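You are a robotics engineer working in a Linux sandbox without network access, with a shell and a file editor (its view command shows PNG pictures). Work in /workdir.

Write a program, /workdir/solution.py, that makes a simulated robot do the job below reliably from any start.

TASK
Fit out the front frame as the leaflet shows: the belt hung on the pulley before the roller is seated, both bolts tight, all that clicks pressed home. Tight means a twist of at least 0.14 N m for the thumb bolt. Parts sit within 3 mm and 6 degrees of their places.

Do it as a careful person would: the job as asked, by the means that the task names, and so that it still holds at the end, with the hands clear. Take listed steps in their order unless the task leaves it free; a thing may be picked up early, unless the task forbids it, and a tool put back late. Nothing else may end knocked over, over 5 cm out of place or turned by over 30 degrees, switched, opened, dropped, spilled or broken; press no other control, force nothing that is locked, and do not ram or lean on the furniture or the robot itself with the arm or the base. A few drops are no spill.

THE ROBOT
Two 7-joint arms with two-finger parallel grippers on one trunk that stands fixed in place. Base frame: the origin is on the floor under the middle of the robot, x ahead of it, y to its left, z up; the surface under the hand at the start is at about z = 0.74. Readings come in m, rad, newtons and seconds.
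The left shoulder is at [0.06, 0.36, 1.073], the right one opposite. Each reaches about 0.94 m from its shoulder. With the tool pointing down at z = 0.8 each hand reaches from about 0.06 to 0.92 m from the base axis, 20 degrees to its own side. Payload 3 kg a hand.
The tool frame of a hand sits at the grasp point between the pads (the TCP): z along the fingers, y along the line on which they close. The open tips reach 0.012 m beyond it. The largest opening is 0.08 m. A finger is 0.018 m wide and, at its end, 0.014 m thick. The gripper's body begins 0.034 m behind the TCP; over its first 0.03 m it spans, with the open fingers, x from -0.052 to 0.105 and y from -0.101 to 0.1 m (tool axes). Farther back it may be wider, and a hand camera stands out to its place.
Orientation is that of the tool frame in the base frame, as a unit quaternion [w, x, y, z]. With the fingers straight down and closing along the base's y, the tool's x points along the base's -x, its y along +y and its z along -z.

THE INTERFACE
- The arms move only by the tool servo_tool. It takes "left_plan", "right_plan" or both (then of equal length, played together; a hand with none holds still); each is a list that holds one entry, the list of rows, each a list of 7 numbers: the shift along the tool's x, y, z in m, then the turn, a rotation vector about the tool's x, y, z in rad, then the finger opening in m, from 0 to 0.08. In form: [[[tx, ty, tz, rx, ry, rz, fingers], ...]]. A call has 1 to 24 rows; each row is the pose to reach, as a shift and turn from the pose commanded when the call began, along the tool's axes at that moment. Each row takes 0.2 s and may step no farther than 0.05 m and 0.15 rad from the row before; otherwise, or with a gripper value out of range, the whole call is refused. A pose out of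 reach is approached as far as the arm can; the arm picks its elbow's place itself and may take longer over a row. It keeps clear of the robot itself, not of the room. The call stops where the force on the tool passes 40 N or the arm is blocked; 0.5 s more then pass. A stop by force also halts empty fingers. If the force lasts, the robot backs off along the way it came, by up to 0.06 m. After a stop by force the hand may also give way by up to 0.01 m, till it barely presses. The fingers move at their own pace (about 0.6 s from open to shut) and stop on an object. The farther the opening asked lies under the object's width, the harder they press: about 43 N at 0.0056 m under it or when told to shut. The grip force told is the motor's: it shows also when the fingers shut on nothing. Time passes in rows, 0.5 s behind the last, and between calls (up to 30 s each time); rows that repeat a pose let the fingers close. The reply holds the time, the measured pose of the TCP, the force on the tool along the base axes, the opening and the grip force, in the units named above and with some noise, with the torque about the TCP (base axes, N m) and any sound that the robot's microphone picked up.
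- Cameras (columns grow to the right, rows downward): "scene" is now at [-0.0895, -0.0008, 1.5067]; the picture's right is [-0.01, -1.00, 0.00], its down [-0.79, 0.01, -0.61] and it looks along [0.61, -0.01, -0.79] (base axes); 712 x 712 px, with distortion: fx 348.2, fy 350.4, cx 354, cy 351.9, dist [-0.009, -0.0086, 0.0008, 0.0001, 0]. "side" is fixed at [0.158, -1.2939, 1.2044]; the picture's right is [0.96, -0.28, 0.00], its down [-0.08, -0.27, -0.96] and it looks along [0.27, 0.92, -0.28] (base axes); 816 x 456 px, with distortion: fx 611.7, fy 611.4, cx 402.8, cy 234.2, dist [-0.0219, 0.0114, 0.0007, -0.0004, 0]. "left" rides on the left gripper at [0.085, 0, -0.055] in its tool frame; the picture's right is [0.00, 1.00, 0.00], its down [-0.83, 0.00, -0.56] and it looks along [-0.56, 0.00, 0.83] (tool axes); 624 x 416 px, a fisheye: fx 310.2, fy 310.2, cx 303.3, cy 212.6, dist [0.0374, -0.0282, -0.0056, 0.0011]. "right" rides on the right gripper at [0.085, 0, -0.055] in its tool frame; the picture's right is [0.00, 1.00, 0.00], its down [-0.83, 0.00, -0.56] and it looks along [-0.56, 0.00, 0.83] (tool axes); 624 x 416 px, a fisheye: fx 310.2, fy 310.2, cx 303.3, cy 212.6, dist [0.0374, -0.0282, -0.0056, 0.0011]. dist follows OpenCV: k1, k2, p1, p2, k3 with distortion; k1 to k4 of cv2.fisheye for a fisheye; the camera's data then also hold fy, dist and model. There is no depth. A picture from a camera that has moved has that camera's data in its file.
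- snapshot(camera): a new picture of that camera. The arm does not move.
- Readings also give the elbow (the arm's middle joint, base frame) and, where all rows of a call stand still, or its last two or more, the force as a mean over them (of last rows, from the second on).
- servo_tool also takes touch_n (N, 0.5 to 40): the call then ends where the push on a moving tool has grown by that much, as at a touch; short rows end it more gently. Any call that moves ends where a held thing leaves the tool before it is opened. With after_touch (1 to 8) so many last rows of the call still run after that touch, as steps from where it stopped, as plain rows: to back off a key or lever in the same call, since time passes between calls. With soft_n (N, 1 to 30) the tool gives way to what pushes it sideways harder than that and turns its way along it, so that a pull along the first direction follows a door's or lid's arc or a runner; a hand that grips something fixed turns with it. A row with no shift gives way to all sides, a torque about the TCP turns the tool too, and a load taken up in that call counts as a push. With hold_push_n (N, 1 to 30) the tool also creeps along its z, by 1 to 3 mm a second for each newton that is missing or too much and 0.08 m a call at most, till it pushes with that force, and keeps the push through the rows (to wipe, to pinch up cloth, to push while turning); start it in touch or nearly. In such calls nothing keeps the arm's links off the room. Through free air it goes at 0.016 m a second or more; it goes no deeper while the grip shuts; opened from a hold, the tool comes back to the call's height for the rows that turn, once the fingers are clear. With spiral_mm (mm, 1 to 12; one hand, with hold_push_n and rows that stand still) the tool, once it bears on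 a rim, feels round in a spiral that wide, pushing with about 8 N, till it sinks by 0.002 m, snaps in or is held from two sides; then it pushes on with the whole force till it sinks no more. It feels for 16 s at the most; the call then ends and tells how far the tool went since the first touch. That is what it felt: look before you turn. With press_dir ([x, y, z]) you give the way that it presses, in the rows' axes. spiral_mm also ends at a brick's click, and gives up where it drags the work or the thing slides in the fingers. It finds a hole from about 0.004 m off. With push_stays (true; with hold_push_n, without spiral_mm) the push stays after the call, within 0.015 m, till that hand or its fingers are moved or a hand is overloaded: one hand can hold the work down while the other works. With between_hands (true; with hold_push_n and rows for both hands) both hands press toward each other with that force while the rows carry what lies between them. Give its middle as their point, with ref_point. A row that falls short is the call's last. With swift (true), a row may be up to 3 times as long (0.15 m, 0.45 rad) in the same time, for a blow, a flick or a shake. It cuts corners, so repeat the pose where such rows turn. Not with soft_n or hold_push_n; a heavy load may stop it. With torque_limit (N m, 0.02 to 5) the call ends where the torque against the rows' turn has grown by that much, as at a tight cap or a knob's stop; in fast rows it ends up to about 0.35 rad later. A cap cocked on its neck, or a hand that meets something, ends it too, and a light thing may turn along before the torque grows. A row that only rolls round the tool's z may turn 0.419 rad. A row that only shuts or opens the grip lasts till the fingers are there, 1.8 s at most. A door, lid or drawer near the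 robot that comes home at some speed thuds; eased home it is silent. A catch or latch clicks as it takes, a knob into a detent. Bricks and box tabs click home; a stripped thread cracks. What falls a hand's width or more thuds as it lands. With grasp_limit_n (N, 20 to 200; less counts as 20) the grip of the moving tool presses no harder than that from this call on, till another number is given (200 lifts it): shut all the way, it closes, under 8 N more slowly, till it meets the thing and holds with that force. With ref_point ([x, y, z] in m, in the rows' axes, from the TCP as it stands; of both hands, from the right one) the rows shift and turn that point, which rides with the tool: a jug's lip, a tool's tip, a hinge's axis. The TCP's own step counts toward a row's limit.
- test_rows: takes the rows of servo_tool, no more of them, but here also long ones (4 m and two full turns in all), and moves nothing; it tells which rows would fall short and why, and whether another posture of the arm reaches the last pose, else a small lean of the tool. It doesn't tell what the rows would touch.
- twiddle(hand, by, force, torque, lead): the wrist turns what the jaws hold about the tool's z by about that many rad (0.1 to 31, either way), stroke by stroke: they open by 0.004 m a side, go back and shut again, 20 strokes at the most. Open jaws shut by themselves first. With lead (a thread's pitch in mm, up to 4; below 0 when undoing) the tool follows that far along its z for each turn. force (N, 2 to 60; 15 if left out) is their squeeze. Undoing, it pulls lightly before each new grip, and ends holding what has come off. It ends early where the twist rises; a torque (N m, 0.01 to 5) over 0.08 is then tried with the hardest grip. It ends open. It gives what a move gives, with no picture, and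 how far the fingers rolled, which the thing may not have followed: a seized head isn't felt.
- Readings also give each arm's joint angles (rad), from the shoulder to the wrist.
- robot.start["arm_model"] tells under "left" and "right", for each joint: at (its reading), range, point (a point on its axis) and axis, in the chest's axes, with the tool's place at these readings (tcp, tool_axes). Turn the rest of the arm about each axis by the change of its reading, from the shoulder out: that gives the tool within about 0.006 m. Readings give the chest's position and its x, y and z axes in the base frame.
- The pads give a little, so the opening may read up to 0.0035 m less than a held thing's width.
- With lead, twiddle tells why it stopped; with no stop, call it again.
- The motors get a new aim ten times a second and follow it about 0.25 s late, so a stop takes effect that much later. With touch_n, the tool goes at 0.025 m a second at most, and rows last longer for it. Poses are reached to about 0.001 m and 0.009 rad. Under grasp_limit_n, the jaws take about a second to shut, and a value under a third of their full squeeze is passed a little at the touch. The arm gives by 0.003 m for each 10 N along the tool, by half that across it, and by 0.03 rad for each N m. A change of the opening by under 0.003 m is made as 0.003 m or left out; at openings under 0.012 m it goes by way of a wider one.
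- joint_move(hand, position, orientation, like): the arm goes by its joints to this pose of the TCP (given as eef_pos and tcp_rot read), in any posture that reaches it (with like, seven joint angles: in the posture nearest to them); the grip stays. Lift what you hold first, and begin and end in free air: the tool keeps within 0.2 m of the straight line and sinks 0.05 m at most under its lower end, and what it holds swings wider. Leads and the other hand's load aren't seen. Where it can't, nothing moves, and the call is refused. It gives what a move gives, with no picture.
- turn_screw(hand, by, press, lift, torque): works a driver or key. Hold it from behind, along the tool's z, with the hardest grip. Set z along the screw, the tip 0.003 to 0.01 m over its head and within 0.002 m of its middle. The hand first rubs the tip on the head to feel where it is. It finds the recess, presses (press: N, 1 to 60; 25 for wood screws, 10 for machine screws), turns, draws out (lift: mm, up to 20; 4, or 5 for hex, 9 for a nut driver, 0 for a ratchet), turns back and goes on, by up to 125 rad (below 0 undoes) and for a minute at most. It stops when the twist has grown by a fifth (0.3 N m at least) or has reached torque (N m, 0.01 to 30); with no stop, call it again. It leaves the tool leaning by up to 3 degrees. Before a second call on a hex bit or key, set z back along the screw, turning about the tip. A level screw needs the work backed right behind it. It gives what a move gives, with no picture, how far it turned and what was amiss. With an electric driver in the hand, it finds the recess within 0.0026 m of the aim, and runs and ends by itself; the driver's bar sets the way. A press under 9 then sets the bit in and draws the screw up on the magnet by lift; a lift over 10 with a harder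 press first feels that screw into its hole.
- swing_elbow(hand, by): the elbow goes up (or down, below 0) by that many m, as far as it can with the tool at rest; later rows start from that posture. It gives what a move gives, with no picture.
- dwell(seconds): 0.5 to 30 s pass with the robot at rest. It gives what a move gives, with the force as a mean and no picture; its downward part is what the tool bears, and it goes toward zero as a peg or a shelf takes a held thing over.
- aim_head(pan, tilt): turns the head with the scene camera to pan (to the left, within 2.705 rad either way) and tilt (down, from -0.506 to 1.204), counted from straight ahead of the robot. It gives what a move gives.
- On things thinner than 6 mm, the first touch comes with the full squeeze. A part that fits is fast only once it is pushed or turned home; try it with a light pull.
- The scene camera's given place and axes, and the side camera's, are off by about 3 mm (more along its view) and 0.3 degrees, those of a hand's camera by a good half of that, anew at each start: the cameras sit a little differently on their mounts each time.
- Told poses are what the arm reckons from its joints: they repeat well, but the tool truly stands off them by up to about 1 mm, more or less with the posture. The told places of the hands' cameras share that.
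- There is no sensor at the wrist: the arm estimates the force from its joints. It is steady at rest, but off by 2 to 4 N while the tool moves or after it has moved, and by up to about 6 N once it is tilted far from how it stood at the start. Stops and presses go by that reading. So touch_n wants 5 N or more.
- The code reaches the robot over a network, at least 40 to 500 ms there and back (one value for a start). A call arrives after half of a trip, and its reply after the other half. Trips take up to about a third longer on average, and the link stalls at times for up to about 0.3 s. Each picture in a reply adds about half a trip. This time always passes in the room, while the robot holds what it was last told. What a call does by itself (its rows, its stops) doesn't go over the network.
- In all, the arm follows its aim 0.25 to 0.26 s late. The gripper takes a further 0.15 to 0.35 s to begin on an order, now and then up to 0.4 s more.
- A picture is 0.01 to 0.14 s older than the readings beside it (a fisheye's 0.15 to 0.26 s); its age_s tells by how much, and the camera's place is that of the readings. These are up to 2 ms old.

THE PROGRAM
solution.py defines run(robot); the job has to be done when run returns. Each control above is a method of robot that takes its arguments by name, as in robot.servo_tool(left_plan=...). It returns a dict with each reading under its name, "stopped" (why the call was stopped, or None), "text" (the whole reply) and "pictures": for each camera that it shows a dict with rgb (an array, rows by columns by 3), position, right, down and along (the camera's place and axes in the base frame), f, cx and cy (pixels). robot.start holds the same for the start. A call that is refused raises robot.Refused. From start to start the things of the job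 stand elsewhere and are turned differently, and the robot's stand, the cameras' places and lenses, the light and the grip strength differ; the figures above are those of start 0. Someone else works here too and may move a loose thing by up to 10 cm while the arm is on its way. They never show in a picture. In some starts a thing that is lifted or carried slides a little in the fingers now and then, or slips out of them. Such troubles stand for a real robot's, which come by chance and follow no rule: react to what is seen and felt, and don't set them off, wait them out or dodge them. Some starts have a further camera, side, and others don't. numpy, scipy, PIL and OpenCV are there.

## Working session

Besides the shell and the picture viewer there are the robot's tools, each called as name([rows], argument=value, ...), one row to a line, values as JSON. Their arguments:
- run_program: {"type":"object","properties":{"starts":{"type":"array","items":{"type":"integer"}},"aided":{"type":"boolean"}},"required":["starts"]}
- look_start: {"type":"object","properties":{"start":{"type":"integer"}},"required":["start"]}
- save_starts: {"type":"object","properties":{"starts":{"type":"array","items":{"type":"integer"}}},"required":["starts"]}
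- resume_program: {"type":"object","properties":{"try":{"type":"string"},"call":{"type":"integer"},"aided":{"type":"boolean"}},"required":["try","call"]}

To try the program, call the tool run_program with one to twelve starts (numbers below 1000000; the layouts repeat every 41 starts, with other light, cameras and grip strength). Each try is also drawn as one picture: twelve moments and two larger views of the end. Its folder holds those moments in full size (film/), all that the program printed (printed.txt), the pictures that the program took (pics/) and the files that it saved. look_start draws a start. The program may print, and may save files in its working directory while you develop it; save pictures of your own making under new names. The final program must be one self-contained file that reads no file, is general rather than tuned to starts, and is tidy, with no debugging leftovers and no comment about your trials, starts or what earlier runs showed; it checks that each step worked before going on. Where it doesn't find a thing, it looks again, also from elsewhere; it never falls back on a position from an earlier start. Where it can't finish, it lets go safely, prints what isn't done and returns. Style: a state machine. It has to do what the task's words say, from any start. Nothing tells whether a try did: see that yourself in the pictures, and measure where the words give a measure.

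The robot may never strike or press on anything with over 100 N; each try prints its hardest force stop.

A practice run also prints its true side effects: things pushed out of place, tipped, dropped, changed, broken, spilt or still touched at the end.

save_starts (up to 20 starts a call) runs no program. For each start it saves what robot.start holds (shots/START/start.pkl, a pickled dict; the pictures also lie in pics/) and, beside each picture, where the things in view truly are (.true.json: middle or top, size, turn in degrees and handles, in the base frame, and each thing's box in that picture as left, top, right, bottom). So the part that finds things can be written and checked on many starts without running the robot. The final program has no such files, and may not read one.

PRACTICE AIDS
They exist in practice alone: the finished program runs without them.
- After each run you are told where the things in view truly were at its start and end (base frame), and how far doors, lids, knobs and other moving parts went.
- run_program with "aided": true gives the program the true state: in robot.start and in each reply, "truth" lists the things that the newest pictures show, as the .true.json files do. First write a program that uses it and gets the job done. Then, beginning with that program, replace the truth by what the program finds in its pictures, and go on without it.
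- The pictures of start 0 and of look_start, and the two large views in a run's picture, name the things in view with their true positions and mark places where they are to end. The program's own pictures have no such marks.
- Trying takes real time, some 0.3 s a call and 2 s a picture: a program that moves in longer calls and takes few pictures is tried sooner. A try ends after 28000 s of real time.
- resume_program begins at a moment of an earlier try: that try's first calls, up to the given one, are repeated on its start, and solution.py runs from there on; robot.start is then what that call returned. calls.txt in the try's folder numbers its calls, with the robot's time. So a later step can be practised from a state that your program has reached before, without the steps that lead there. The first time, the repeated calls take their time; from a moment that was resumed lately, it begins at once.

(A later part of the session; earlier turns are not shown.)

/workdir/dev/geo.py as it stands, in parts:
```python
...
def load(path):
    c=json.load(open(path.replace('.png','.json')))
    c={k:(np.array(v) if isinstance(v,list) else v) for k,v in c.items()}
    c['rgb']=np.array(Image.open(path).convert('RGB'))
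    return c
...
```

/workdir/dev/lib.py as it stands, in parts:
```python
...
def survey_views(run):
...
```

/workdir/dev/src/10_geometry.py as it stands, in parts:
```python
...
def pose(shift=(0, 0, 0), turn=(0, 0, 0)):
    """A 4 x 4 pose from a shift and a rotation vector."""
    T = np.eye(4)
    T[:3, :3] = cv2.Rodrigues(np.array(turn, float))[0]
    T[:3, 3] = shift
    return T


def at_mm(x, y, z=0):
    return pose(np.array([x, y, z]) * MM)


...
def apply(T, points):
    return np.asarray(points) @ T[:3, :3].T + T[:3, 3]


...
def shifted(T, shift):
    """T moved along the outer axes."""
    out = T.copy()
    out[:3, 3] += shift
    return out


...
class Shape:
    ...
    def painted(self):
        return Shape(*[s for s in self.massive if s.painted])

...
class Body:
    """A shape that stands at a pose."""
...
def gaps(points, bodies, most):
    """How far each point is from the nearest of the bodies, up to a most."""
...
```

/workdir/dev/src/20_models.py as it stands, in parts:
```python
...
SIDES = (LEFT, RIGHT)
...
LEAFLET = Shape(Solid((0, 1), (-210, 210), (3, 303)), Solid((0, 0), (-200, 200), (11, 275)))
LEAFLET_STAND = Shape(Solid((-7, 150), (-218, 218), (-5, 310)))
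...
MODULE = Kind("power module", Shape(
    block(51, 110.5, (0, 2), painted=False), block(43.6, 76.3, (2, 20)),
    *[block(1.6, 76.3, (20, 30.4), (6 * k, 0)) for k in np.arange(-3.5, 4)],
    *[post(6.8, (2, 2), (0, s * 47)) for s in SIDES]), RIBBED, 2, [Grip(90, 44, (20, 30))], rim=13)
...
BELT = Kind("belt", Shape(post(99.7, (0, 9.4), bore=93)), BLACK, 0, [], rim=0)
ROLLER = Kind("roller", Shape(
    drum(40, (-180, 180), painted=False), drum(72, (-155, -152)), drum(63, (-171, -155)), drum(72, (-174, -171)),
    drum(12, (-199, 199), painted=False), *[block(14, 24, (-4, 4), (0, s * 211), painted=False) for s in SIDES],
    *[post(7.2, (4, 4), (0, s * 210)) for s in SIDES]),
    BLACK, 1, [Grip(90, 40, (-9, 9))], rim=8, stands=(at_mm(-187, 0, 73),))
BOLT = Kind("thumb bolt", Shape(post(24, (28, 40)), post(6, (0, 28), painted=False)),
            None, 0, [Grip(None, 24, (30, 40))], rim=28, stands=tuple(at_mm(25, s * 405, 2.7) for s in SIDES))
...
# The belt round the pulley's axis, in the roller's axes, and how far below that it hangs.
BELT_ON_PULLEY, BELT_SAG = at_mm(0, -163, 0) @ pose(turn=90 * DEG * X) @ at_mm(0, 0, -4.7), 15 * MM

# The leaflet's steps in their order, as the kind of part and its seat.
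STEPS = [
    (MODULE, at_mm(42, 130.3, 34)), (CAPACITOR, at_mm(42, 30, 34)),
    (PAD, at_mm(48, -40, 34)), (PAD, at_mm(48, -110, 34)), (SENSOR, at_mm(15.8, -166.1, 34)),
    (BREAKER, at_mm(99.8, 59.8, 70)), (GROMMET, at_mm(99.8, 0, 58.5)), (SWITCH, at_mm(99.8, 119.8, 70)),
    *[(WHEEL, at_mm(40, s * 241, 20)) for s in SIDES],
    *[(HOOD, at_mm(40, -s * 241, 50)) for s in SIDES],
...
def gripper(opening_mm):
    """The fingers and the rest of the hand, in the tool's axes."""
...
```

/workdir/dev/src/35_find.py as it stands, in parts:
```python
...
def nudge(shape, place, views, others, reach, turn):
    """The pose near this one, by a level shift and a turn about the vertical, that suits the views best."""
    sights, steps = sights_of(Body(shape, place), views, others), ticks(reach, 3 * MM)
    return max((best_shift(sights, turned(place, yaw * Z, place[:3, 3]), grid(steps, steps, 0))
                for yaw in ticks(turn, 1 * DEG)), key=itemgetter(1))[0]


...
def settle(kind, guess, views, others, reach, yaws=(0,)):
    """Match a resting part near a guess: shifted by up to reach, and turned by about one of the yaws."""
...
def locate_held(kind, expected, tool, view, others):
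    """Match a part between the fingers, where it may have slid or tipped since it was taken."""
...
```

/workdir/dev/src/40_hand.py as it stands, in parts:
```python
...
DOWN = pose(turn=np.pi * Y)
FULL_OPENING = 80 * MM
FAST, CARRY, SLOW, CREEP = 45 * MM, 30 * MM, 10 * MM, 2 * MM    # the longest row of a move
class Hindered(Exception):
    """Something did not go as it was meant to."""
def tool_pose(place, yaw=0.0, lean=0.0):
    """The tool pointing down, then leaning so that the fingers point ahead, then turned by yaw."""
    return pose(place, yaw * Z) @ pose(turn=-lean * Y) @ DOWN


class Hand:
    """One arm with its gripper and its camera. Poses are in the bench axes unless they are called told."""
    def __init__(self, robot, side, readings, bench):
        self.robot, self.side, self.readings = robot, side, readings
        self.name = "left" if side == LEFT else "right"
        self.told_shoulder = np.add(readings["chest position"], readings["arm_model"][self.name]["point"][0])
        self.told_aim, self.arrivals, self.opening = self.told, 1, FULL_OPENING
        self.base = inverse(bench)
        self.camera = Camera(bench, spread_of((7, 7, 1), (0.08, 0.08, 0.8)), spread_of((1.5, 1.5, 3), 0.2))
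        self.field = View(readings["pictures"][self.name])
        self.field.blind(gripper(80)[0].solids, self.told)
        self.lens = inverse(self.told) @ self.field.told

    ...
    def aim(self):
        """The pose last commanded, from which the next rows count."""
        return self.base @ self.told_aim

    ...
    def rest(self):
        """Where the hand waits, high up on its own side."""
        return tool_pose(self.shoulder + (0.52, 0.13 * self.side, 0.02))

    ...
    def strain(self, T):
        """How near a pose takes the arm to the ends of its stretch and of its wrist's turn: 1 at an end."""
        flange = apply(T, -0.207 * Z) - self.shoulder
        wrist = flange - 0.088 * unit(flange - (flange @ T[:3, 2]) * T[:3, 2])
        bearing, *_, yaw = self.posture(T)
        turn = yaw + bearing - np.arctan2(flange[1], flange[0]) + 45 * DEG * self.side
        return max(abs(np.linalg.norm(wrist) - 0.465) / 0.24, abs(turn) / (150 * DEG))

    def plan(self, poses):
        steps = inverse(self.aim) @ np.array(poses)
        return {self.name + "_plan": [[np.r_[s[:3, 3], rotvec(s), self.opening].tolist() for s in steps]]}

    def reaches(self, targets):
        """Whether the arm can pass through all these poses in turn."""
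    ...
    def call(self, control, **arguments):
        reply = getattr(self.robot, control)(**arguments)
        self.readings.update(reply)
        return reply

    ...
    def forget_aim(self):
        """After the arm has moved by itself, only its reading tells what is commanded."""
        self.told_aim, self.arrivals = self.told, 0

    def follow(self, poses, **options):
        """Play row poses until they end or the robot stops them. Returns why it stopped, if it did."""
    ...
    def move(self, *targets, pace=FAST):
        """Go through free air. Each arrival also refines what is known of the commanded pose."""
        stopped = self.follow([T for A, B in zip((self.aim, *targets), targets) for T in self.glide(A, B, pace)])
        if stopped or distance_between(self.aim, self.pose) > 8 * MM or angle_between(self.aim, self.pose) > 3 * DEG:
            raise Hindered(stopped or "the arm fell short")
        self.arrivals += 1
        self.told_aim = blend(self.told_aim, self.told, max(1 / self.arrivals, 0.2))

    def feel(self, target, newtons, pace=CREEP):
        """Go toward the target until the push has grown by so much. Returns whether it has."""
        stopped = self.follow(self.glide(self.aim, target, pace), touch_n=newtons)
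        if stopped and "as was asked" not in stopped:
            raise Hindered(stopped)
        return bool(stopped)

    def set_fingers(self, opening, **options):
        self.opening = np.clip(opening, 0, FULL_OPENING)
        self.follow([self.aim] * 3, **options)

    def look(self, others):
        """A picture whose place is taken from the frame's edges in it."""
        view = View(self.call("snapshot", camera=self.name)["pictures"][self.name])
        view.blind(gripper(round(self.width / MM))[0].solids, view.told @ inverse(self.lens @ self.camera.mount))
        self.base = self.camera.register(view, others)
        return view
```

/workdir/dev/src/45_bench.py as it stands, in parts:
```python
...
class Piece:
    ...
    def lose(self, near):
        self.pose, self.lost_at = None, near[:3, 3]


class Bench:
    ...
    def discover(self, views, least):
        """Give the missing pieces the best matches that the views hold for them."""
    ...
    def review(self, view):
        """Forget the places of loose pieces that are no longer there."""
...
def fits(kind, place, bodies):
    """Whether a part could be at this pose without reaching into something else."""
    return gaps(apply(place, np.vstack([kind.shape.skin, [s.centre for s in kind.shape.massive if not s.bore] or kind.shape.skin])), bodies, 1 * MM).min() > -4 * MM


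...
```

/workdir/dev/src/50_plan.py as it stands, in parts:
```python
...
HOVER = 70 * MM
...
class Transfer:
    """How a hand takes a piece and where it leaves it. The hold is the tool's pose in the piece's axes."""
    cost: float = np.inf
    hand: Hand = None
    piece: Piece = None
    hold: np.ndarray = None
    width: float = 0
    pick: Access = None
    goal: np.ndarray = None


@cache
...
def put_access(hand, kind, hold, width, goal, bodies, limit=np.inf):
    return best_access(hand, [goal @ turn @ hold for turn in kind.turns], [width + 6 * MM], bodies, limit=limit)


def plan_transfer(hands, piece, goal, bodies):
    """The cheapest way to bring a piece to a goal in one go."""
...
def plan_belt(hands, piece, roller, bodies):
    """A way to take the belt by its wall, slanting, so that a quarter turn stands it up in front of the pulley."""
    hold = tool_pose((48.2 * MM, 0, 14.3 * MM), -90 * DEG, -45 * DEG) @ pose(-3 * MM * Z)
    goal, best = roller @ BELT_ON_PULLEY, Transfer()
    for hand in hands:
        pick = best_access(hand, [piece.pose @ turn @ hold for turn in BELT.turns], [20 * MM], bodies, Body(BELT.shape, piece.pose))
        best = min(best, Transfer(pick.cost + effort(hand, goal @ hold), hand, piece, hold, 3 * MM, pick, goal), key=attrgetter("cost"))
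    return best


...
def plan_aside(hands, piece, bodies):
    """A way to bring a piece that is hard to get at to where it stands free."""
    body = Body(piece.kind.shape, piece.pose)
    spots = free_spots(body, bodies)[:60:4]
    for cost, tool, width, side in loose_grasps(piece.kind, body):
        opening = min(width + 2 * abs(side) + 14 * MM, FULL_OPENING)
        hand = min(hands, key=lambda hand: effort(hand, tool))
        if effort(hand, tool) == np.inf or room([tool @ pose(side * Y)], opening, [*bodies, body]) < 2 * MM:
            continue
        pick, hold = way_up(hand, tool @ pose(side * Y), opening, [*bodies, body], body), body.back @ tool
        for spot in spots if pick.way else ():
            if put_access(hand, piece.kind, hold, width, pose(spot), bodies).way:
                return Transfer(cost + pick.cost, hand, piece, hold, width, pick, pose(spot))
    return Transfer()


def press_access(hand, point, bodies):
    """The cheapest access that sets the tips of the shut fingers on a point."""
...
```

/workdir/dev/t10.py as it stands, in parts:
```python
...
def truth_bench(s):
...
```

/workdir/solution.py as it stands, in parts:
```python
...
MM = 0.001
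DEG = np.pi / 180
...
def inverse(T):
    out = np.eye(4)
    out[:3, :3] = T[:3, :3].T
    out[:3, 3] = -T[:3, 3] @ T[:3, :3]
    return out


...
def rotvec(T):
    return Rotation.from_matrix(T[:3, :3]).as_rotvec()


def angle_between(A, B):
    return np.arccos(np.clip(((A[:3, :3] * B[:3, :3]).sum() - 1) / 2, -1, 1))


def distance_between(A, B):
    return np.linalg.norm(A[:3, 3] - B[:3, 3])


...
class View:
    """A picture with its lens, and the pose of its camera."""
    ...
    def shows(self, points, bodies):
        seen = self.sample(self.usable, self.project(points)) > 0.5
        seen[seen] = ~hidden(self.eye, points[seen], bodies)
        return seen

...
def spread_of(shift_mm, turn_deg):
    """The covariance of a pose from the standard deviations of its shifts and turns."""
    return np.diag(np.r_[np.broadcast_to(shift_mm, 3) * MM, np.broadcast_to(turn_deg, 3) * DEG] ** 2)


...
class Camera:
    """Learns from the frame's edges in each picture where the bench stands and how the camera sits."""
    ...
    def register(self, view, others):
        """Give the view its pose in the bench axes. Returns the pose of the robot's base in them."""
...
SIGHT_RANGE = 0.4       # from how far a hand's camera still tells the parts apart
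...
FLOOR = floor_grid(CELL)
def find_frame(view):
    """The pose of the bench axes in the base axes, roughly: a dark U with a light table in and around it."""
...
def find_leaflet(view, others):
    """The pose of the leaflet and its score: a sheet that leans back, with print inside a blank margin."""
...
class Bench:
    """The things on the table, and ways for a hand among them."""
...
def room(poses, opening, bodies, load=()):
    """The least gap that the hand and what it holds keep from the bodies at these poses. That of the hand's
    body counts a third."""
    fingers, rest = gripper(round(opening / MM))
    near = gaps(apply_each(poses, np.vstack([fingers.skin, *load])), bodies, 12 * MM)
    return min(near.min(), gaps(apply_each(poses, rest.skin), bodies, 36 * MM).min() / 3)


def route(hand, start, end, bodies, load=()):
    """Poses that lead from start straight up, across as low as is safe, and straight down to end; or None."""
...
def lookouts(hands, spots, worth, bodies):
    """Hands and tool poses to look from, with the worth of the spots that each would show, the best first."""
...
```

```bash
cat > /tmp/t.py <<'EOF'
import sys; sys.path.insert(0,'/workdir/dev')
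from t10 import *
hands,bench=truth_bench(1)
bodies=bench.fixtures+[Body(ROLLER.shape,ROLLER.stands[0])]
def det(T,op,ring=None):
    f,r=gripper(op); out=[gaps(apply(T,f.skin),bodies,.03).min(),gaps(apply(T,r.skin),bodies,.03).min()]
    if ring is not None:
        a=np.linspace(0,2*np.pi,90); P=np.vstack([np.c_[r*np.cos(a),r*np.sin(a),0*a+z] for r in (.0465,.05) for z in (0,.0047,.0094)])
        out.append(gaps(apply(ring,P),bodies,.03).min())
    return np.array(out)/MM
for lean in (-45,-48,-50,-52):
    l=abs(lean)*DEG; h=1.5+9*(np.cos(l)+np.sin(l))
    hold = tool_pose((48.2 * MM, 0, h * MM), 90 * DEG, lean * DEG) @ pose(-3 * MM * Z)
    print(lean,'pick',det(at_mm(-180,-370)@hold,20), hands[1].strain(ROLLER.stands[0]@BELT_ON_PULLEY@hold))
    for d in [(-10,-75,3),(-10,-50,3),(-10,-35,3),(-10,-22,3),(0,-22,3),(7,-20,0),(7,-15,0),(7,-10,0),(7,-5,0),(7,-2,0),(7,0,0),(13,0,0),(13,0,-4),(10,0,-8)]:
        R=shifted(ROLLER.stands[0]@BELT_ON_PULLEY,np.array(d)*MM); print('   ',d,det(R@hold,3,R), det(R@hold,10))
EOF
cd /workdir/dev; python /tmp/t.py
```

```text
-45 pick [ 1.5  10.69] 0.9394216516332681
    (-10, -75, 3) [19.24 30.   26.01] [16.62 30.  ]
    (-10, -50, 3) [13.37 30.   26.01] [10.78 30.  ]
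    (-10, -35, 3) [ 5.78 25.38 19.3 ] [ 3.57 25.38]
    (-10, -22, 3) [ 3.   16.24  6.3 ] [ 1.8  16.24]
    (0, -22, 3) [ 5.3  16.24  9.8 ] [ 1.8  16.24]
    (7, -20, 0) [-0.64 12.83  5.55] [-2.46 12.83]
    (7, -15, 0) [1.25 9.18 3.51] [-0.23  9.18]
    (7, -10, 0) [2.5  7.24 3.51] [-0.3   7.24]
    (7, -5, 0) [3.2  6.31 3.51] [-0.3   6.31]
    (7, -2, 0) [1.1  5.83 3.74] [-0.3   5.83]
    (7, 0, 0) [0.46 5.33 4.81] [-1.17  5.33]
    (13, 0, 0) [3.59 5.33 2.01] [2.06 5.33]
    (13, 0, -4) [2.44 1.4  1.4 ] [1.89 1.4 ]
    (10, 0, -8) [ 1.83 -0.69  2.19] [-1.17 -0.69]
-48 pick [1.5  7.02] 0.945389958188218
    (-10, -75, 3) [19.24 30.   26.01] [16.62 30.  ]
    (-10, -50, 3) [13.36 30.   26.01] [10.76 30.  ]
    (-10, -35, 3) [ 6.16 25.96 19.3 ] [ 4.16 25.96]
    (-10, -22, 3) [ 2.94 17.2   6.3 ] [ 1.8 17.2]
    (0, -22, 3) [ 5.3 17.2  9.8] [ 1.8 17.2]
    (7, -20, 0) [-0.16 13.66  5.55] [-1.54 13.66]
    (7, -15, 0) [ 1.54 10.63  3.51] [ 0.45 10.63]
    (7, -10, 0) [3.2  8.92 3.51] [-0.3   8.92]
    (7, -5, 0) [2.69 8.44 3.51] [-0.3   8.44]
    (7, -2, 0) [1.07 7.64 3.74] [-0.53  7.64]
    (7, 0, 0) [0.47 7.44 4.81] [-0.52  7.44]
    (13, 0, 0) [3.22 7.44 2.01] [1.12 7.44]
    (13, 0, -4) [1.76 3.44 1.4 ] [1.12 3.44]
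    (10, 0, -8) [1.12 0.77 2.19] [-0.52  0.77]
-50 pick [1.5  4.56] 0.9483378202535683
    (-10, -75, 3) [19.24 30.   26.01] [16.62 30.  ]
    (-10, -50, 3) [13.35 30.   26.01] [10.75 30.  ]
    (-10, -35, 3) [ 6.46 26.35 19.3 ] [ 4.6  26.35]
    (-10, -22, 3) [ 2.91 17.9   6.3 ] [ 1.8 17.9]
    (0, -22, 3) [ 5.3 17.9  9.8] [ 1.8 17.9]
    (7, -20, 0) [-0.2  14.32  5.55] [-0.94 14.32]
    (7, -15, 0) [ 2.   11.68  3.51] [ 0.8  11.68]
    (7, -10, 0) [ 3.21 10.12  3.51] [-0.29 10.12]
    (7, -5, 0) [2.25 9.79 3.51] [-0.3   9.79]
    (7, -2, 0) [1.06 8.93 3.74] [-1.01  8.93]
    (7, 0, 0) [0.46 8.51 4.81] [-1.08  8.51]
    (13, 0, 0) [3.09 8.52 2.01] [0.46 8.52]
    (13, 0, -4) [1.46 4.85 1.4 ] [0.46 4.85]
    (10, 0, -8) [0.46 0.99 2.19] [-1.03  0.99]
-52 pick [1.5  2.09] 0.9504636909437071
    (-10, -75, 3) [19.24 30.   26.01] [16.62 30.  ]
    (-10, -50, 3) [13.33 30.   26.01] [10.73 30.  ]
    (-10, -35, 3) [ 6.8  26.76 19.3 ] [ 5.06 26.76]
    (-10, -22, 3) [ 2.88 18.65  6.3 ] [ 1.8  18.65]
    (0, -22, 3) [ 5.3  18.65  9.8 ] [ 1.8  18.65]
    (7, -20, 0) [-0.32 15.04  5.55] [-0.34 15.04]
    (7, -15, 0) [ 2.59 12.79  3.51] [ 0.8  12.79]
    (7, -10, 0) [ 3.2  11.36  3.51] [-0.3  11.36]
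    (7, -5, 0) [ 1.81 10.85  3.51] [-0.29 10.85]
    (7, -2, 0) [0.79 9.03 3.74] [-1.49  9.03]
    (7, 0, 0) [-0.21  7.67  4.81] [-1.37  7.67]
    (13, 0, 0) [3.08 7.68 2.01] [0.01 7.68]
    (13, 0, -4) [1.41 5.12 1.4 ] [-0.21  5.12]
    (10, 0, -8) [-0.21  2.23  2.19] [-1.37  2.23]
```

```bash
cd /workdir/dev; python - <<'EOF'
p='src/50_plan.py'; s=open(p).read()
s=s.replace("14.3 * MM), -90 * DEG, -45 * DEG)","14.5 * MM), 90 * DEG, -45 * DEG)")
open(p,'w').write(s)
p='src/20_models.py'; s=open(p).read()
s=s.replace('''BELT_ON_PULLEY, BELT_SAG = at_mm(0, -163, 0) @ pose(turn=90 * DEG * X) @ at_mm(0, 0, -4.7), 15 * MM
''','''BELT_ON_PULLEY, BELT_SAG = at_mm(0, -163, 0) @ pose(turn=90 * DEG * X) @ at_mm(0, 0, -4.7), 15 * MM
# Its way there: over the shaft, past the frame's arm, across the flange, and sideways into the groove.
BELT_WAY = np.array([(-10, -80, 3), (-10, -35, 3), (-2, -22, 3), (6, -13, 2), (7, -5, 1), (10, -2, 0), (13, 0, 0)]) * MM
''')
open(p,'w').write(s)
EOF
cat > src/60_job.py <<'EOF'


# ------------------------------------------------------------------ the job

ATTEMPTS, MOST_LOOKS = 8, 16
TOUCH, FIRM_PUSH = 8, 27    # N
BOLT_TORQUE, BOLT_PITCH = 0.2, 1.0
SEATED = 1.5 * MM


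class State(Enum):
    ORIENT = auto()
    SEARCH = auto()
    CHOOSE = auto()
    APPROACH = auto()
    GRASP = auto()
    CARRY = auto()
    SET_ASIDE = auto()
    INSERT = auto()
    HANG = auto()
    TIGHTEN = auto()
    RELEASE = auto()
    INSPECT = auto()
    PRESS = auto()
    ADVANCE = auto()
    RECOVER = auto()
    FINISH = auto()
    END = auto()


class Job:
    """The state machine. Each state is a method that returns the next state."""

    def __init__(self, robot):
        self.robot, self.readings = robot, dict(robot.start)
        self.bench, self.hands, self.transfer = Bench(), [], Transfer()
        self.steps, self.attempts = list(STEPS), 0

    def run(self, state=State.ORIENT):
        while state is not State.END:
            mark(self, state)  #DBG
            try:
                state = getattr(self, state.name.lower())()
            except (Hindered, self.robot.Refused) as trouble:
                print(f"{self.kind.name}, {state.name.lower()}: {trouble}")
                state = State.FINISH if state is State.RECOVER else State.END if state is State.FINISH else State.RECOVER

    @property
    def kind(self):
        return self.steps[0][0]

    @property
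    def seat(self):
        if self.kind is BELT:
            return shifted(self.roller.pose @ BELT_ON_PULLEY, -BELT_SAG * Z)
        return self.steps[0][1]

    @property
    def roller(self):
        return next(piece for piece in self.bench.pieces if piece.kind is ROLLER)

    @property
    def hand(self):
        return self.transfer.hand

    @property
    def piece(self):
        return self.transfer.piece

    @property
    def held(self):
        """The pose of the piece in the fingers."""
        return self.hand.pose @ inverse(self.transfer.hold)

    def travel(self, hand, end, load=()):
        """Bring a hand to a pose, the other one out of its way first."""
        bodies = self.bench.bodies()
        for other in self.hands:
            if other is not hand and distance_between(other.aim, other.rest) > 30 * MM:
                other.move(*route(other, other.aim, other.rest, bodies))
        hand.move(*route(hand, hand.aim, end, bodies, load), pace=CARRY if load else FAST)

    def look_over(self, spots, worth):
        """A view from wherever the most worth of the spots is in sight."""
        bodies = self.bench.bodies()
        for _, hand, tool in lookouts(self.hands, spots, worth, bodies):
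            if room([tool], FULL_OPENING, bodies) > 10 * MM and hand.reaches(route(hand, hand.aim, tool, bodies)):
                hand.opening = FULL_OPENING
                self.travel(hand, tool)
                return self.bench.look(hand)
        raise Hindered("nowhere to look from")

    def tool_at(self, goal):
        """The tool pose that brings the held piece to a goal, with the least turn."""
        tools = [goal @ turn @ self.transfer.hold for turn in self.piece.kind.turns]
        return min(tools, key=lambda tool: angle_between(tool, self.hand.aim))

    # -------------------------------------------------------------- states

    def orient(self):
        """Raise the hands and find the frame and the leaflet with the head's camera."""
        place = find_frame(View(self.readings["pictures"]["scene"]))
        self.hands = [Hand(self.robot, side, self.readings, place) for side in SIDES]
        for hand in self.hands:
            hand.move(shifted(hand.aim, max(hand.rest[2, 3] - hand.aim[2, 3], 0) * Z), hand.rest)
        view = View(self.robot.snapshot(camera="scene")["pictures"]["scene"])
        camera = Camera(find_frame(view), spread_of((7, 7, 1), (0.08, 0.08, 0.8)), spread_of((3, 3, 5), 0.3))
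        self.roller.pose = ROLLER.stands[0]
        camera.register(view, self.bench.bodies()[1:])
        self.hands = [Hand(self.robot, side, self.readings, camera.bench) for side in SIDES] if 0 else self.hands
        leaflet = nudge(LEAFLET, find_leaflet(view), [view], self.bench.bodies(), 42 * MM, 12 * DEG)
        note("  frame", p6(camera.bench), view.frame_score, "leaflet", p6(leaflet))  #DBG
        self.bench.fixtures.append(Body(LEAFLET_STAND, leaflet))
        return State.SEARCH

    def search(self):
        """Look from one place after another, first where the missing pieces were last, until they are found."""
        spots = FLOOR[1::3, 1::3].reshape(-1, 3) + 12 * MM * Z
        worth, views = 0.01, []
        for piece in self.bench.missing:
            if piece.lost_at is None:
                worth += np.where(spots[:, 0] < 0.24, 1, 0.2) * (spots[:, 2] < 20 * MM)
            else:
                worth += np.exp(-(np.linalg.norm((spots - piece.lost_at)[:, :2], axis=1) / 0.12) ** 2)
        at_first = worth.sum()
        while self.bench.missing and len(views) < MOST_LOOKS:
            views.append(self.look_over(spots, worth))
            self.bench.review(views[-1])
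            worth[views[-1].shows(spots, self.bench.bodies())
                  & (np.linalg.norm(spots - views[-1].eye, axis=1) < SIGHT_RANGE)] *= 0.15
            note("  search", len(views), worth.sum() / at_first, [p.kind.name for p in self.bench.missing][:5])  #DBG
            if worth.sum() < 0.2 * at_first:
                self.bench.discover(views, FAIR_MATCH if len(views) < MOST_LOOKS / 2 else WEAK_MATCH)
        return State.FINISH if self.bench.missing else State.CHOOSE

    def choose(self):
        """Plan how the next piece gets to its seat, or else to where it is easier to take."""
        self.attempts += 1
        if self.attempts > ATTEMPTS:
            return State.FINISH
        if self.bench.missing:
            return State.SEARCH
        piece = min((p for p in self.bench.pieces if p.kind is self.kind and not p.fitted),
                    key=lambda p: distance_between(p.pose, self.seat))
        bodies = self.bench.bodies(piece)
        if self.kind is BELT:
            self.transfer = plan_belt(self.hands, piece, self.roller.pose, bodies)
        else:
            self.transfer = plan_transfer(self.hands, piece, shifted(self.seat, self.kind.let_go * MM * Z), bodies)
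        if not self.hand:
            self.transfer = plan_aside(self.hands, piece, bodies)
        if not self.hand:
            raise Hindered("no way to take it")
        return State.APPROACH

    def approach(self):
        """Go over the piece and see that it still lies as planned."""
        hand, piece, pick = self.hand, self.piece, self.transfer.pick
        hand.opening = FULL_OPENING
        self.travel(hand, pick.way[-1])
        view = self.bench.look(hand)
        match = settle(piece.kind, piece.pose, [view], self.bench.bodies(piece), 5 * MM)
        note("  hover", p6(inverse(piece.pose) @ match.pose), match.score, match.share)  #DBG
        if match.share > 0.3 and match.score < WEAK_MATCH:
            piece.lose(piece.pose)
        elif match.share > 0.3:
            change = match.pose @ inverse(piece.pose)
            piece.pose, pick.way = match.pose, [change @ tool for tool in pick.way]
        self.bench.review(view)
        return State.SEARCH if self.bench.missing else State.GRASP

    def grasp(self):
        """Come down round the piece, close on it and lift it."""
        hand, piece, pick = self.hand, self.piece, self.transfer.pick
        hand.set_fingers(pick.opening)
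        if any(hand.feel(tool, TOUCH, 5 * MM) for tool in pick.way[::-1]):
            raise Hindered("the hand met something on its way down")
        hand.opening = self.transfer.width - 3 * MM if piece.kind.soft else 0
        hand.follow([piece.pose @ self.turn_at_pick() @ self.transfer.hold] * 4)
        if not self.grips():
            raise Hindered(f"the fingers closed to {hand.width / MM:.0f} mm")
        piece.lose(piece.pose)
        hand.move(*[tool @ inverse(pick.way[0]) @ hand.aim for tool in pick.way[1:]], pace=SLOW)
        return State.HANG if piece.kind is BELT else State.CARRY

    def turn_at_pick(self):
        return min(self.piece.kind.turns, key=lambda turn: angle_between(self.piece.pose @ turn @ self.transfer.hold, self.hand.aim))

    def grips(self):
        return abs(self.hand.width - self.transfer.width) < 5 * MM and self.hand.width > self.hand.opening + 0.6 * MM

    def carry(self):
        """Bring the piece over its goal and see how it sits in the fingers."""
        hand, kind, transfer = self.hand, self.piece.kind, self.transfer
        put = put_access(hand, kind, transfer.hold, transfer.width, transfer.goal, self.bench.bodies())
        if not put.way:
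            raise Hindered("no room at its place")
        self.travel(hand, shifted(put.way[0], (kind.rim - kind.let_go + 12) * MM * Z), [apply(inverse(transfer.hold), kind.shape.skin)])
        if not self.grips():
            raise Hindered("it has left the fingers")
        view = self.bench.look(hand, [Body(kind.shape, self.held)])
        if kind is not ROLLER:
            match = locate_held(kind, self.held, hand.pose, view, self.bench.bodies())
            transfer.hold = inverse(match.pose) @ hand.pose
        return State.SET_ASIDE if transfer.aside else State.INSERT

    def set_aside(self):
        self.hand.feel(shifted(self.tool_at(self.transfer.goal), -5 * MM * Z), TOUCH)
        return State.RELEASE

    def insert(self):
        """Lower the piece, feel round for the seat if it bears on the rim, and push it in."""
        hand, kind, tool = self.hand, self.kind, self.tool_at(self.transfer.goal)
        hand.move(shifted(tool, (kind.rim - kind.let_go + 6) * MM * Z), pace=SLOW)
        touched = hand.feel(shifted(tool, 0 if kind.let_go else -4 * MM * Z), TOUCH)
        note("  high", (hand.pose[2, 3] - tool[2, 3]) / MM)  #DBG
        if touched and hand.pose[2, 3] - tool[2, 3] > (kind.rim - 3.5) * MM:
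            hand.feel_round()
            note("  high", (hand.pose[2, 3] - tool[2, 3]) / MM)  #DBG
        if kind is BOLT:
            return State.TIGHTEN
        if not kind.let_go:
            hand.push_down(14 if kind in (ROLLER, MODULE) else FIRM_PUSH)
            note("  high", (hand.pose[2, 3] - tool[2, 3]) / MM)  #DBG
        return State.RELEASE

    def hang(self):
        """Stand the belt up beside the roller's end and thread it onto the pulley."""
        hand, transfer = self.hand, self.transfer
        start = shifted(transfer.goal, BELT_WAY[0]) @ transfer.hold
        self.travel(hand, start, [apply(inverse(transfer.hold), BELT.shape.skin)])
        view = self.bench.look(hand, [Body(BELT.shape, self.held)])
        transfer.hold = inverse(locate_held(BELT, self.held, hand.pose, view, self.bench.bodies()).pose) @ hand.pose
        if any(hand.feel(shifted(transfer.goal, shift) @ transfer.hold, TOUCH, 4 * MM) for shift in BELT_WAY):
            raise Hindered("it caught on its way")
        self.bench.look(hand)  #DBG
        hand.set_fingers(9 * MM)
        hand.move(hand.aim @ pose(-HOVER * Z), pace=SLOW / 2)
        self.piece.pose = self.seat
        return State.INSPECT

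    def tighten(self):
        hand = self.hand
        for _ in range(4):
            reply = hand.call("twiddle", hand=hand.name, by=31, force=20, torque=BOLT_TORQUE, lead=BOLT_PITCH)
            note(reply["text"])  #DBG
            hand.forget_aim()
            if reply["stopped"] or "twist" in reply["text"]:
                break
        return State.RELEASE

    def release(self):
        hand = self.hand
        hand.set_fingers(self.transfer.width + 6 * MM)
        self.piece.pose = self.transfer.goal
        hand.move(shifted(hand.aim, 50 * MM * Z), pace=SLOW)
        return State.INSPECT

    def inspect(self):
        """See that the piece has stayed where it was put."""
        view, piece = self.bench.look(self.hand), self.piece
        match = settle(piece.kind, piece.pose, [view], self.bench.bodies(piece), 5 * MM)
        note("  inspect", p6(inverse(piece.pose) @ match.pose), match.score, match.share)  #DBG
        if self.transfer.aside:
            piece.lose(piece.pose)
            return State.SEARCH
        return State.ADVANCE if piece.kind in (BELT, ROLLER, BOLT) else State.PRESS

    def press(self):
        """Press the piece home with the shut fingers; how deep they get tells whether it is seated."""
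        hand, top = self.hand, apply(self.seat, self.kind.shape.high * Z)
        tool = press_access(hand, top, self.bench.bodies(self.piece)).way[0]
        hand.opening = 0
        self.travel(hand, shifted(tool, (self.kind.rim + 4) * MM * Z))
        hand.feel(shifted(tool, -5 * MM * Z), TOUCH)
        note("  top", (hand.pose[2, 3] - tool[2, 3]) / MM)  #DBG
        hand.push_down(FIRM_PUSH)
        proud = hand.pose[2, 3] - tool[2, 3]
        note("  top", proud / MM)  #DBG
        hand.move(shifted(hand.aim, 40 * MM * Z))
        return State.ADVANCE

    def advance(self):
        self.piece.pose, self.piece.fitted = self.seat, True
        if self.kind is ROLLER:
            next(p for p in self.bench.pieces if p.kind is BELT).pose = shifted(self.seat @ BELT_ON_PULLEY, -BELT_SAG * Z)
        if len(self.steps) == 1:
            return State.FINISH
        self.steps, self.attempts = self.steps[1:], 0
        return State.CHOOSE

    def recover(self):
        hand = self.hand
        if hand:
            hand.set_fingers(min(hand.width + 10 * MM, FULL_OPENING))
            hand.move(shifted(hand.aim, HOVER * Z), pace=SLOW)
            self.piece.lose(hand.pose)
        return State.CHOOSE

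    def finish(self):
        for hand in self.hands:
            hand.move(*route(hand, hand.aim, hand.rest, self.bench.bodies()))
        print("Not done:", [piece.kind.name for piece in self.bench.pieces if not piece.fitted])
        return State.END


def run(robot):
    Job(robot).run()
EOF
python - <<'EOF'
p='/workdir/dev/src/50_plan.py'; s=open(p).read()
s=s.replace("    goal: np.ndarray = None\n","    goal: np.ndarray = None\n    aside: bool = False\n").replace("hold, width, pick, pose(spot))","hold, width, pick, pose(spot), True)")
open(p,'w').write(s)
p='/workdir/dev/src/40_hand.py'; s=open(p).read()
s=s.replace('''    def set_fingers(''','''    def feel_round(self):
        """Bear down lightly and circle until what is held sinks in."""
        self.call("servo_tool", **self.plan([self.aim] * 8), hold_push_n=12, spiral_mm=4, press_dir=(-self.aim[2, :3]).tolist())
        self.forget_aim()

    def push_down(self, newtons):
        self.feel(shifted(self.aim, -19 * MM * Z), newtons, 1 * MM)

    def set_fingers(''')
open(p,'w').write(s)
EOF
cat > harness.py <<'EOF'
# ---- development harness (never part of the final file)
import time as _time, pickle as _pickle, base64 as _b64, zlib as _zlib, traceback as _tb, builtins as _bi
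_LOG=None; _N=[0]; _JOB=[None]; RESUME=globals().get('RESUME'); SKIP=globals().get('SKIP',()); STOP=globals().get('STOP')
def p6(T): return np.round(np.r_[T[:3,3]/MM,rotvec(T)/DEG],1).tolist()
def note(*a):
    if _LOG: _LOG.write(' '.join(f'{x:.2f}' if isinstance(x,(float,np.floating)) else str(x) for x in a)+'\n'); _LOG.flush()
def print(*a): note('PRINT',*a); _bi.print(f'[{_N[0]}]',*[str(x)[:150] for x in a])
_KNOWN=('clock','left_','right_','chest','head pan','left joints','right joints','stops so far','truth')
class _Robot:
    def __init__(s,r): s.r=r; s.start=r.start; s.Refused=r.Refused
    def __getattr__(s,n):
        def f(**k):
            try: r=getattr(s.r,n)(**k)
            except s.r.Refused as e: note('   REFUSED',n,e); raise
            _N[0]+=1; job=_JOB[0]
            side='left' if 'left_plan' in k else 'right' if 'right_plan' in k else k.get('hand',k.get('camera'))
            h=[h for h in job.hands if h.name==side]; line=f'   #{_N[0]} {n} {side} '+' '.join(f'{a}={len(v[0]) if "plan" in a else v}' for a,v in k.items() if a not in('camera','hand','press_dir')).replace(f'{side}_plan=','rows=')
            if h and side+'_eef_pos' in r and n!='test_rows':
                line+=f' t={r["clock"]:.0f} p={np.round(apply(h[0].base,r[side+"_eef_pos"])/MM,1).tolist()} F={np.round(r[side+"_wrist_force"]).astype(int).tolist()} w={r[side+"_width"]/MM:.1f} g={r[side+"_finger_force"]:.0f}'
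            extra=[l for l in r['text'].split('\n') if l and not l.startswith(_KNOWN)] if n!='snapshot' else []
            extra=' | '.join(extra).replace('the force on the tool changed by as much as was asked','TOUCH').replace("; the commanded pose now lies on the row's line, as far along as the tool got",'')
            note(line,extra[:400])
            if n=='snapshot' and r.get('truth') and job.steps:
                for t in r['truth']:
                    if t['name'].split()[-1] in (job.kind.name.split()[-1],)+(('belt','roller') if job.kind in (BELT,ROLLER) else ()):
                        note('      TRUE',t['name'],np.round((np.array(t['centre'])-_ORG[0])/MM,1).tolist(),'yaw',t['yaw'],'tilt',t['tilt'],t['foot_top_z'])
            return r
        return f
_ORG=[np.array([.5,-.015,.74])]
_CONST={id(v):k for k,v in list(globals().items()) if isinstance(v,(Kind,Shape,Paint))}
_CLS={c.__name__:c for c in list(globals().values()) if isinstance(c,type) and c.__module__==Job.__module__ and not issubclass(c,Enum)}
def _dump(o,memo):
    if id(o) in _CONST: return ('const',_CONST[id(o)])
    if isinstance(o,_Robot): return ('robot',)
    if isinstance(o,State): return ('state',o.name)
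    if o is _JOB[0].readings: return ('readings',)
    if type(o).__name__ in _CLS:
        if id(o) in memo: return ('ref',id(o))
        memo.add(id(o)); d=dict(vars(o))
        if isinstance(o,View): d={k:v for k,v in d.items() if k not in('rgb','shades','painted','grain')}
        return ('obj',id(o),type(o).__name__,{k:_dump(v,memo) for k,v in d.items()})
    if isinstance(o,(list,tuple)): return ('seq',isinstance(o,tuple),[_dump(v,memo) for v in o])
    return ('raw',o)
def _load(d,memo,robot,rd):
    t=d[0]
    if t=='const': return globals()[d[1]]
    if t=='robot': return robot
    if t=='state': return State[d[1]]
    if t=='readings': return rd
    if t=='ref': return memo[d[1]]
    if t=='seq': return (tuple if d[1] else list)(_load(v,memo,robot,rd) for v in d[2])
    if t=='obj':
        o=memo[d[1]]=Job(robot) if d[2]=='Job' else Bench() if d[2]=='Bench' else object.__new__(_CLS[d[2]])
        for k,v in d[3].items():
            if k not in('boxes','top'): o.__dict__[k]=_load(v,memo,robot,rd)
        return o
    return d[1]
_STATES={}
class _Stop(BaseException): pass
def mark(job,state):
    if state is State.CHOOSE:
        while job.steps and job.steps[0][0].name.split()[-1] in SKIP: job.steps=job.steps[1:]
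        if not job.steps or job.steps[0][0].name.split()[-1]==STOP: raise _Stop
    tf=job.transfer
    note(f'== {state.name} {job.kind.name if job.steps else ""} after #{_N[0]} try {job.attempts} cpu {_time.process_time():.0f} wall {_time.time()-_T0[0]:.0f}',
         *(('|',tf.hand.name,'cost',float(tf.cost),'piece',p6(tf.piece.pose),'hold',p6(tf.hold@DOWN),'open',tf.pick.opening/MM,'way',len(tf.pick.way),'aside' if tf.aside else '') if state is State.APPROACH else ()))
    _STATES.setdefault(_N[0],_zlib.compress(_pickle.dumps((state.name,_dump(job,set()),_ORG[0]))))
_T0=[0]
def run(robot):
    global _LOG
    _LOG=open('log.txt','w'); _T0[0]=_time.time(); robot=_Robot(robot); state=State.ORIENT
    if RESUME:
        n,blob=min(RESUME,key=lambda e:abs(e[0]-robot.start['clock']))[1:]
        name,d,_ORG[0]=_pickle.loads(_zlib.decompress(_b64.b64decode(blob))); _N[0]=n; state=State[name]
        job=_load(d,{},robot,dict(robot.start))
    else:
        job=Job(robot)
        for t in robot.start.get('truth') or ():
            if 'roller' in t['name']: _ORG[0]=np.array([t['centre'][0]+.187,t['centre'][1],.74])
    _JOB[0]=job
    try:
        if 'experiment' in globals(): experiment(job,state)
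        else: job.run(state)
    except _Stop: print('stopped as set')
    except Exception: note(_tb.format_exc()); _bi.print(_tb.format_exc()[-700:])
    _pickle.dump(_STATES,open('states.pkl','wb')); _bi.print('calls',_N[0],'clock',job.readings['clock'],'wall',round(_time.time()-_T0[0]),'cpu',round(_time.process_time()))
EOF
cat > build.py <<'EOF'
"""build.py final | [skip=a,b] [stop=kind] [resume=RUN:CALL,...] [extra.py]: concatenate src/*.py into solution.py"""
import glob,sys,pickle,base64
src=''.join(open(f).read() for f in sorted(glob.glob('/workdir/dev/src/*.py')))
args=sys.argv[1:]
if args==['final']: src=''.join(l for l in src.splitlines(True) if '#DBG' not in l)
else:
    src+='\n\n'; extra=''
    for a in args:
        if a.startswith('skip='): src+=f'SKIP={a[5:].split(",")}\n'
        elif a.startswith('stop='): src+=f'STOP={a[5:]!r}\n'
        elif a.startswith('resume='):
            out=[]
            for e in a[7:].split(','):
                run,n=e.split(':'); d=glob.glob(f'/workdir/runs/{run}*')[0]; n=int(n)
                clock=[float(l.split()[1]) for l in open(d+'/calls.txt') if l.split()[0]==str(n)][0]
                out.append((clock,n,base64.b64encode(pickle.load(open(d+'/states.pkl','rb'))[n]).decode()))
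            src+=f'RESUME={out!r}\n'
        else: extra+='\n\n'+open('/workdir/dev/'+a).read()
    src+=open('/workdir/dev/harness.py').read()+extra
compile(src,'solution.py','exec')
open('/workdir/solution.py','w').write(src); print(len(src.splitlines()),'lines')
EOF
sed -i 's/^def p6/def note(*a): print(*[f"{x:.2f}" if isinstance(x,(float,np.floating)) else x for x in a])\ndef mark(*a): pass\ndef p6/' lib.py
cat > t8.py <<'EOF'
from lib import *
for s in map(int,sys.argv[2:]):
    bench,views=survey_views(f'010_start{s}'); views=views[:int(sys.argv[1])]
    del bench.fixtures[4]; [p for p in bench.pieces if p.kind is ROLLER][0].pose=ROLLER.stands[0]
    t=time.time(); bench.discover(views,FAIR_MATCH); print('start',s,[p.kind.name for p in bench.missing],time.time()-t)
    for v in views: t=time.time(); bench.review(v); print(time.time()-t,[p.kind.name for p in bench.missing])
EOF
export OMP_NUM_THREADS=1; python t8.py 5 2 3
```

```text
leaflet [ 181.5  -155.5     0.     -2.36   29.94    8.79] [ 175.5  -155.5     0.     -2.62   29.92    9.77] 0.2580842971801758 0.03078293800354004
  match hood [-30.8  329.45  -0.09  -0.01  -0.   163.1 ] 1.84 1.00 True
  match cushion [120.29 291.41  -0.08   0.    -0.     0.  ] 1.81 1.00 True
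  match belt [-169.25 -383.6    -0.     -0.01    0.     -0.  ] 1.73 1.00 True
  match cushion [  69.28 -269.45   -0.      0.     -0.      0.  ] 1.63 0.41 True
  match sensor [ -77.71 -147.03   -0.02   -0.     -0.01   41.05] 1.57 1.00 True
  match motor pad [141.18 356.83  -0.12   0.01  -0.     0.  ] 1.56 1.00 True
  match capacitor [-124.38  428.46   -0.06    0.01    0.01   -0.  ] 1.55 1.00 True
  match hood [ -46.43 -290.66   -0.02    0.02   -0.02   32.41] 1.51 1.00 True
  match bumper [175.8  186.37   0.03  -0.     0.     0.  ] 1.50 1.00 True
  match breaker [-170.86 -246.31   -0.01    0.     -0.     -0.  ] 1.48 1.00 True
  match bumper [  87.1  -343.57    0.     -0.     -0.     -0.  ] 1.47 1.00 True
  match thumb bolt [ 24.91 404.75   2.72   0.    -0.     0.  ] 1.43 0.96 True
  match cord grommet [-130.44  301.03   -0.06   -0.      0.     96.  ] 1.34 1.00 True
  match power module [-202.44  365.06   -0.22   -0.02    0.02   12.45] 1.24 1.00 True
  match wheel [-60.07 404.62   4.24   0.01   0.     3.76] 1.23 1.00 True
  match motor pad [  76.26 -449.28   -0.02   -0.     -0.      0.  ] 1.19 0.70 True
  match wheel [ -60.13 -406.3     4.3     0.     -0.     -0.64] 1.19 1.00 True
  match switch [  66.65 -267.88    0.02   -0.     -0.    162.61] 1.02 0.45 True
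  match switch [120.66 291.29  -0.01  -0.    -0.01 159.72] 1.01 1.00 True
  match thumb bolt [  24.45 -404.98    2.66   -0.      0.      0.  ] 0.91 0.76 True
  match switch [-161.37  191.33   -0.01   -0.     -0.     91.53] 0.70 0.38 True
  match switch [ -74.99 -143.5    -0.01    0.     -0.    137.49] 0.64 1.00 True
  match thumb bolt [ 24.91 404.75   2.72   0.    -0.     0.  ] 1.43 0.96 True
  match thumb bolt [  24.45 -404.98    2.66   -0.      0.      0.  ] 0.91 0.76 True
  match switch [-161.37  191.33   -0.01   -0.     -0.     91.53] 0.70 0.38 True
start 2 ['switch', 'thumb bolt', 'thumb bolt'] 5.389909982681274
0.02855992317199707 ['switch', 'thumb bolt', 'thumb bolt']
0.04447007179260254 ['switch', 'thumb bolt', 'thumb bolt']
0.018251419067382812 ['switch', 'thumb bolt', 'thumb bolt']
0.01596975326538086 ['switch', 'thumb bolt', 'thumb bolt']
0.012107372283935547 ['switch', 'thumb bolt', 'thumb bolt']
leaflet [191.    22.5    0.     1.57  29.97  -5.86] [191.    25.5    0.     1.57  29.97  -5.86] 0.26903200149536133 0.035012006759643555
  match belt [-166.34 -373.04   -0.02    0.      0.01    0.  ] 1.87 1.00 True
  match bumper [ 116.25 -311.45    0.02   -0.     -0.01    0.  ] 1.83 1.00 True
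  match cushion [  56.32 -326.35    0.02    0.     -0.     -0.  ] 1.81 1.00 True
  match cushion [-12.15 261.28   0.05  -0.    -0.    -0.  ] 1.79 1.00 True
  match bumper [204.31 288.41  -0.     0.    -0.    -0.  ] 1.77 1.00 True
  match hood [ -28.73 -311.96   -0.09   -0.01   -0.07  161.09] 1.76 1.00 True
  match capacitor [-113.73  363.74   -0.06    0.01    0.      0.  ] 1.70 1.00 True
  match hood [-49.69 328.93  -0.04   0.    -0.01  -6.69] 1.66 0.86 True
  match cord grommet [-153.15  282.54   -0.11    0.     -0.    101.39] 1.64 1.00 True
  match switch [-157.48  187.67    0.07    0.     -0.     70.78] 1.62 1.00 True
  match motor pad [157.32 382.03  -0.01   0.    -0.01   0.  ] 1.62 1.00 True
  match sensor [-123.2  -162.93   -0.11    0.01    0.     -7.53] 1.61 1.00 True
  match motor pad [  77.89 -453.82    0.03   -0.     -0.      0.  ] 1.46 1.00 True
  match thumb bolt [  24.43 -404.9     2.67   -0.      0.      0.  ] 1.42 1.00 True
  match wheel [ -59.91 -404.72    4.31   -0.     -0.      1.05] 1.41 1.00 True
  match breaker [-239.01 -273.71    0.      0.      0.      0.  ] 1.38 1.00 True
  match power module [-203.07  385.74   -0.12   -0.      0.01   14.56] 1.33 1.00 True
  match wheel [-59.95 405.8    4.25   0.01   0.     2.77] 1.31 1.00 True
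  match switch [-10.96 259.88   0.    -0.     0.    -0.16] 0.97 1.00 False
  match switch [  54.39 -327.46    0.      0.      0.     79.78] 0.95 1.00 False
  match thumb bolt [  24.43 -404.9     2.67   -0.      0.      0.  ] 1.42 1.00 True
start 3 ['thumb bolt', 'thumb bolt'] 2.9361355304718018
0.03580975532531738 ['thumb bolt', 'thumb bolt']
0.03075885772705078 ['thumb bolt', 'thumb bolt']
0.025582551956176758 ['thumb bolt', 'thumb bolt']
0.03167438507080078 ['thumb bolt', 'thumb bolt']
0.021976470947265625 ['thumb bolt', 'thumb bolt']
```

```bash
cd /workdir/dev; python - <<'EOF'
p='src/45_bench.py'; s=open(p).read()
i=s.index("    return gaps(apply(place, np.vstack([kind.shape.skin"); j=s.index("\n",i)
s=s[:i]+"""    core = 0.7 * kind.shape.painted.skin + 0.3 * kind.shape.painted.centre
    return gaps(apply(place, core), bodies, 1 * MM).min() > -1 * MM"""+s[j:]
open(p,'w').write(s)
p='src/60_job.py'; s=open(p).read()
s=s.replace("        self.hands = [Hand(self.robot, side, self.readings, camera.bench) for side in SIDES] if 0 else self.hands\n","")
open(p,'w').write(s)
EOF
export OMP_NUM_THREADS=1; python t8.py 7 2 3 4 18 | grep start; python build.py skip=module,capacitor,pad
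```

```text
start 2 [] 4.620445728302002
start 3 ['thumb bolt'] 6.101604461669922
start 4 [] 4.69369101524353
start 18 ['wheel'] 8.12460994720459
1694 lines
```

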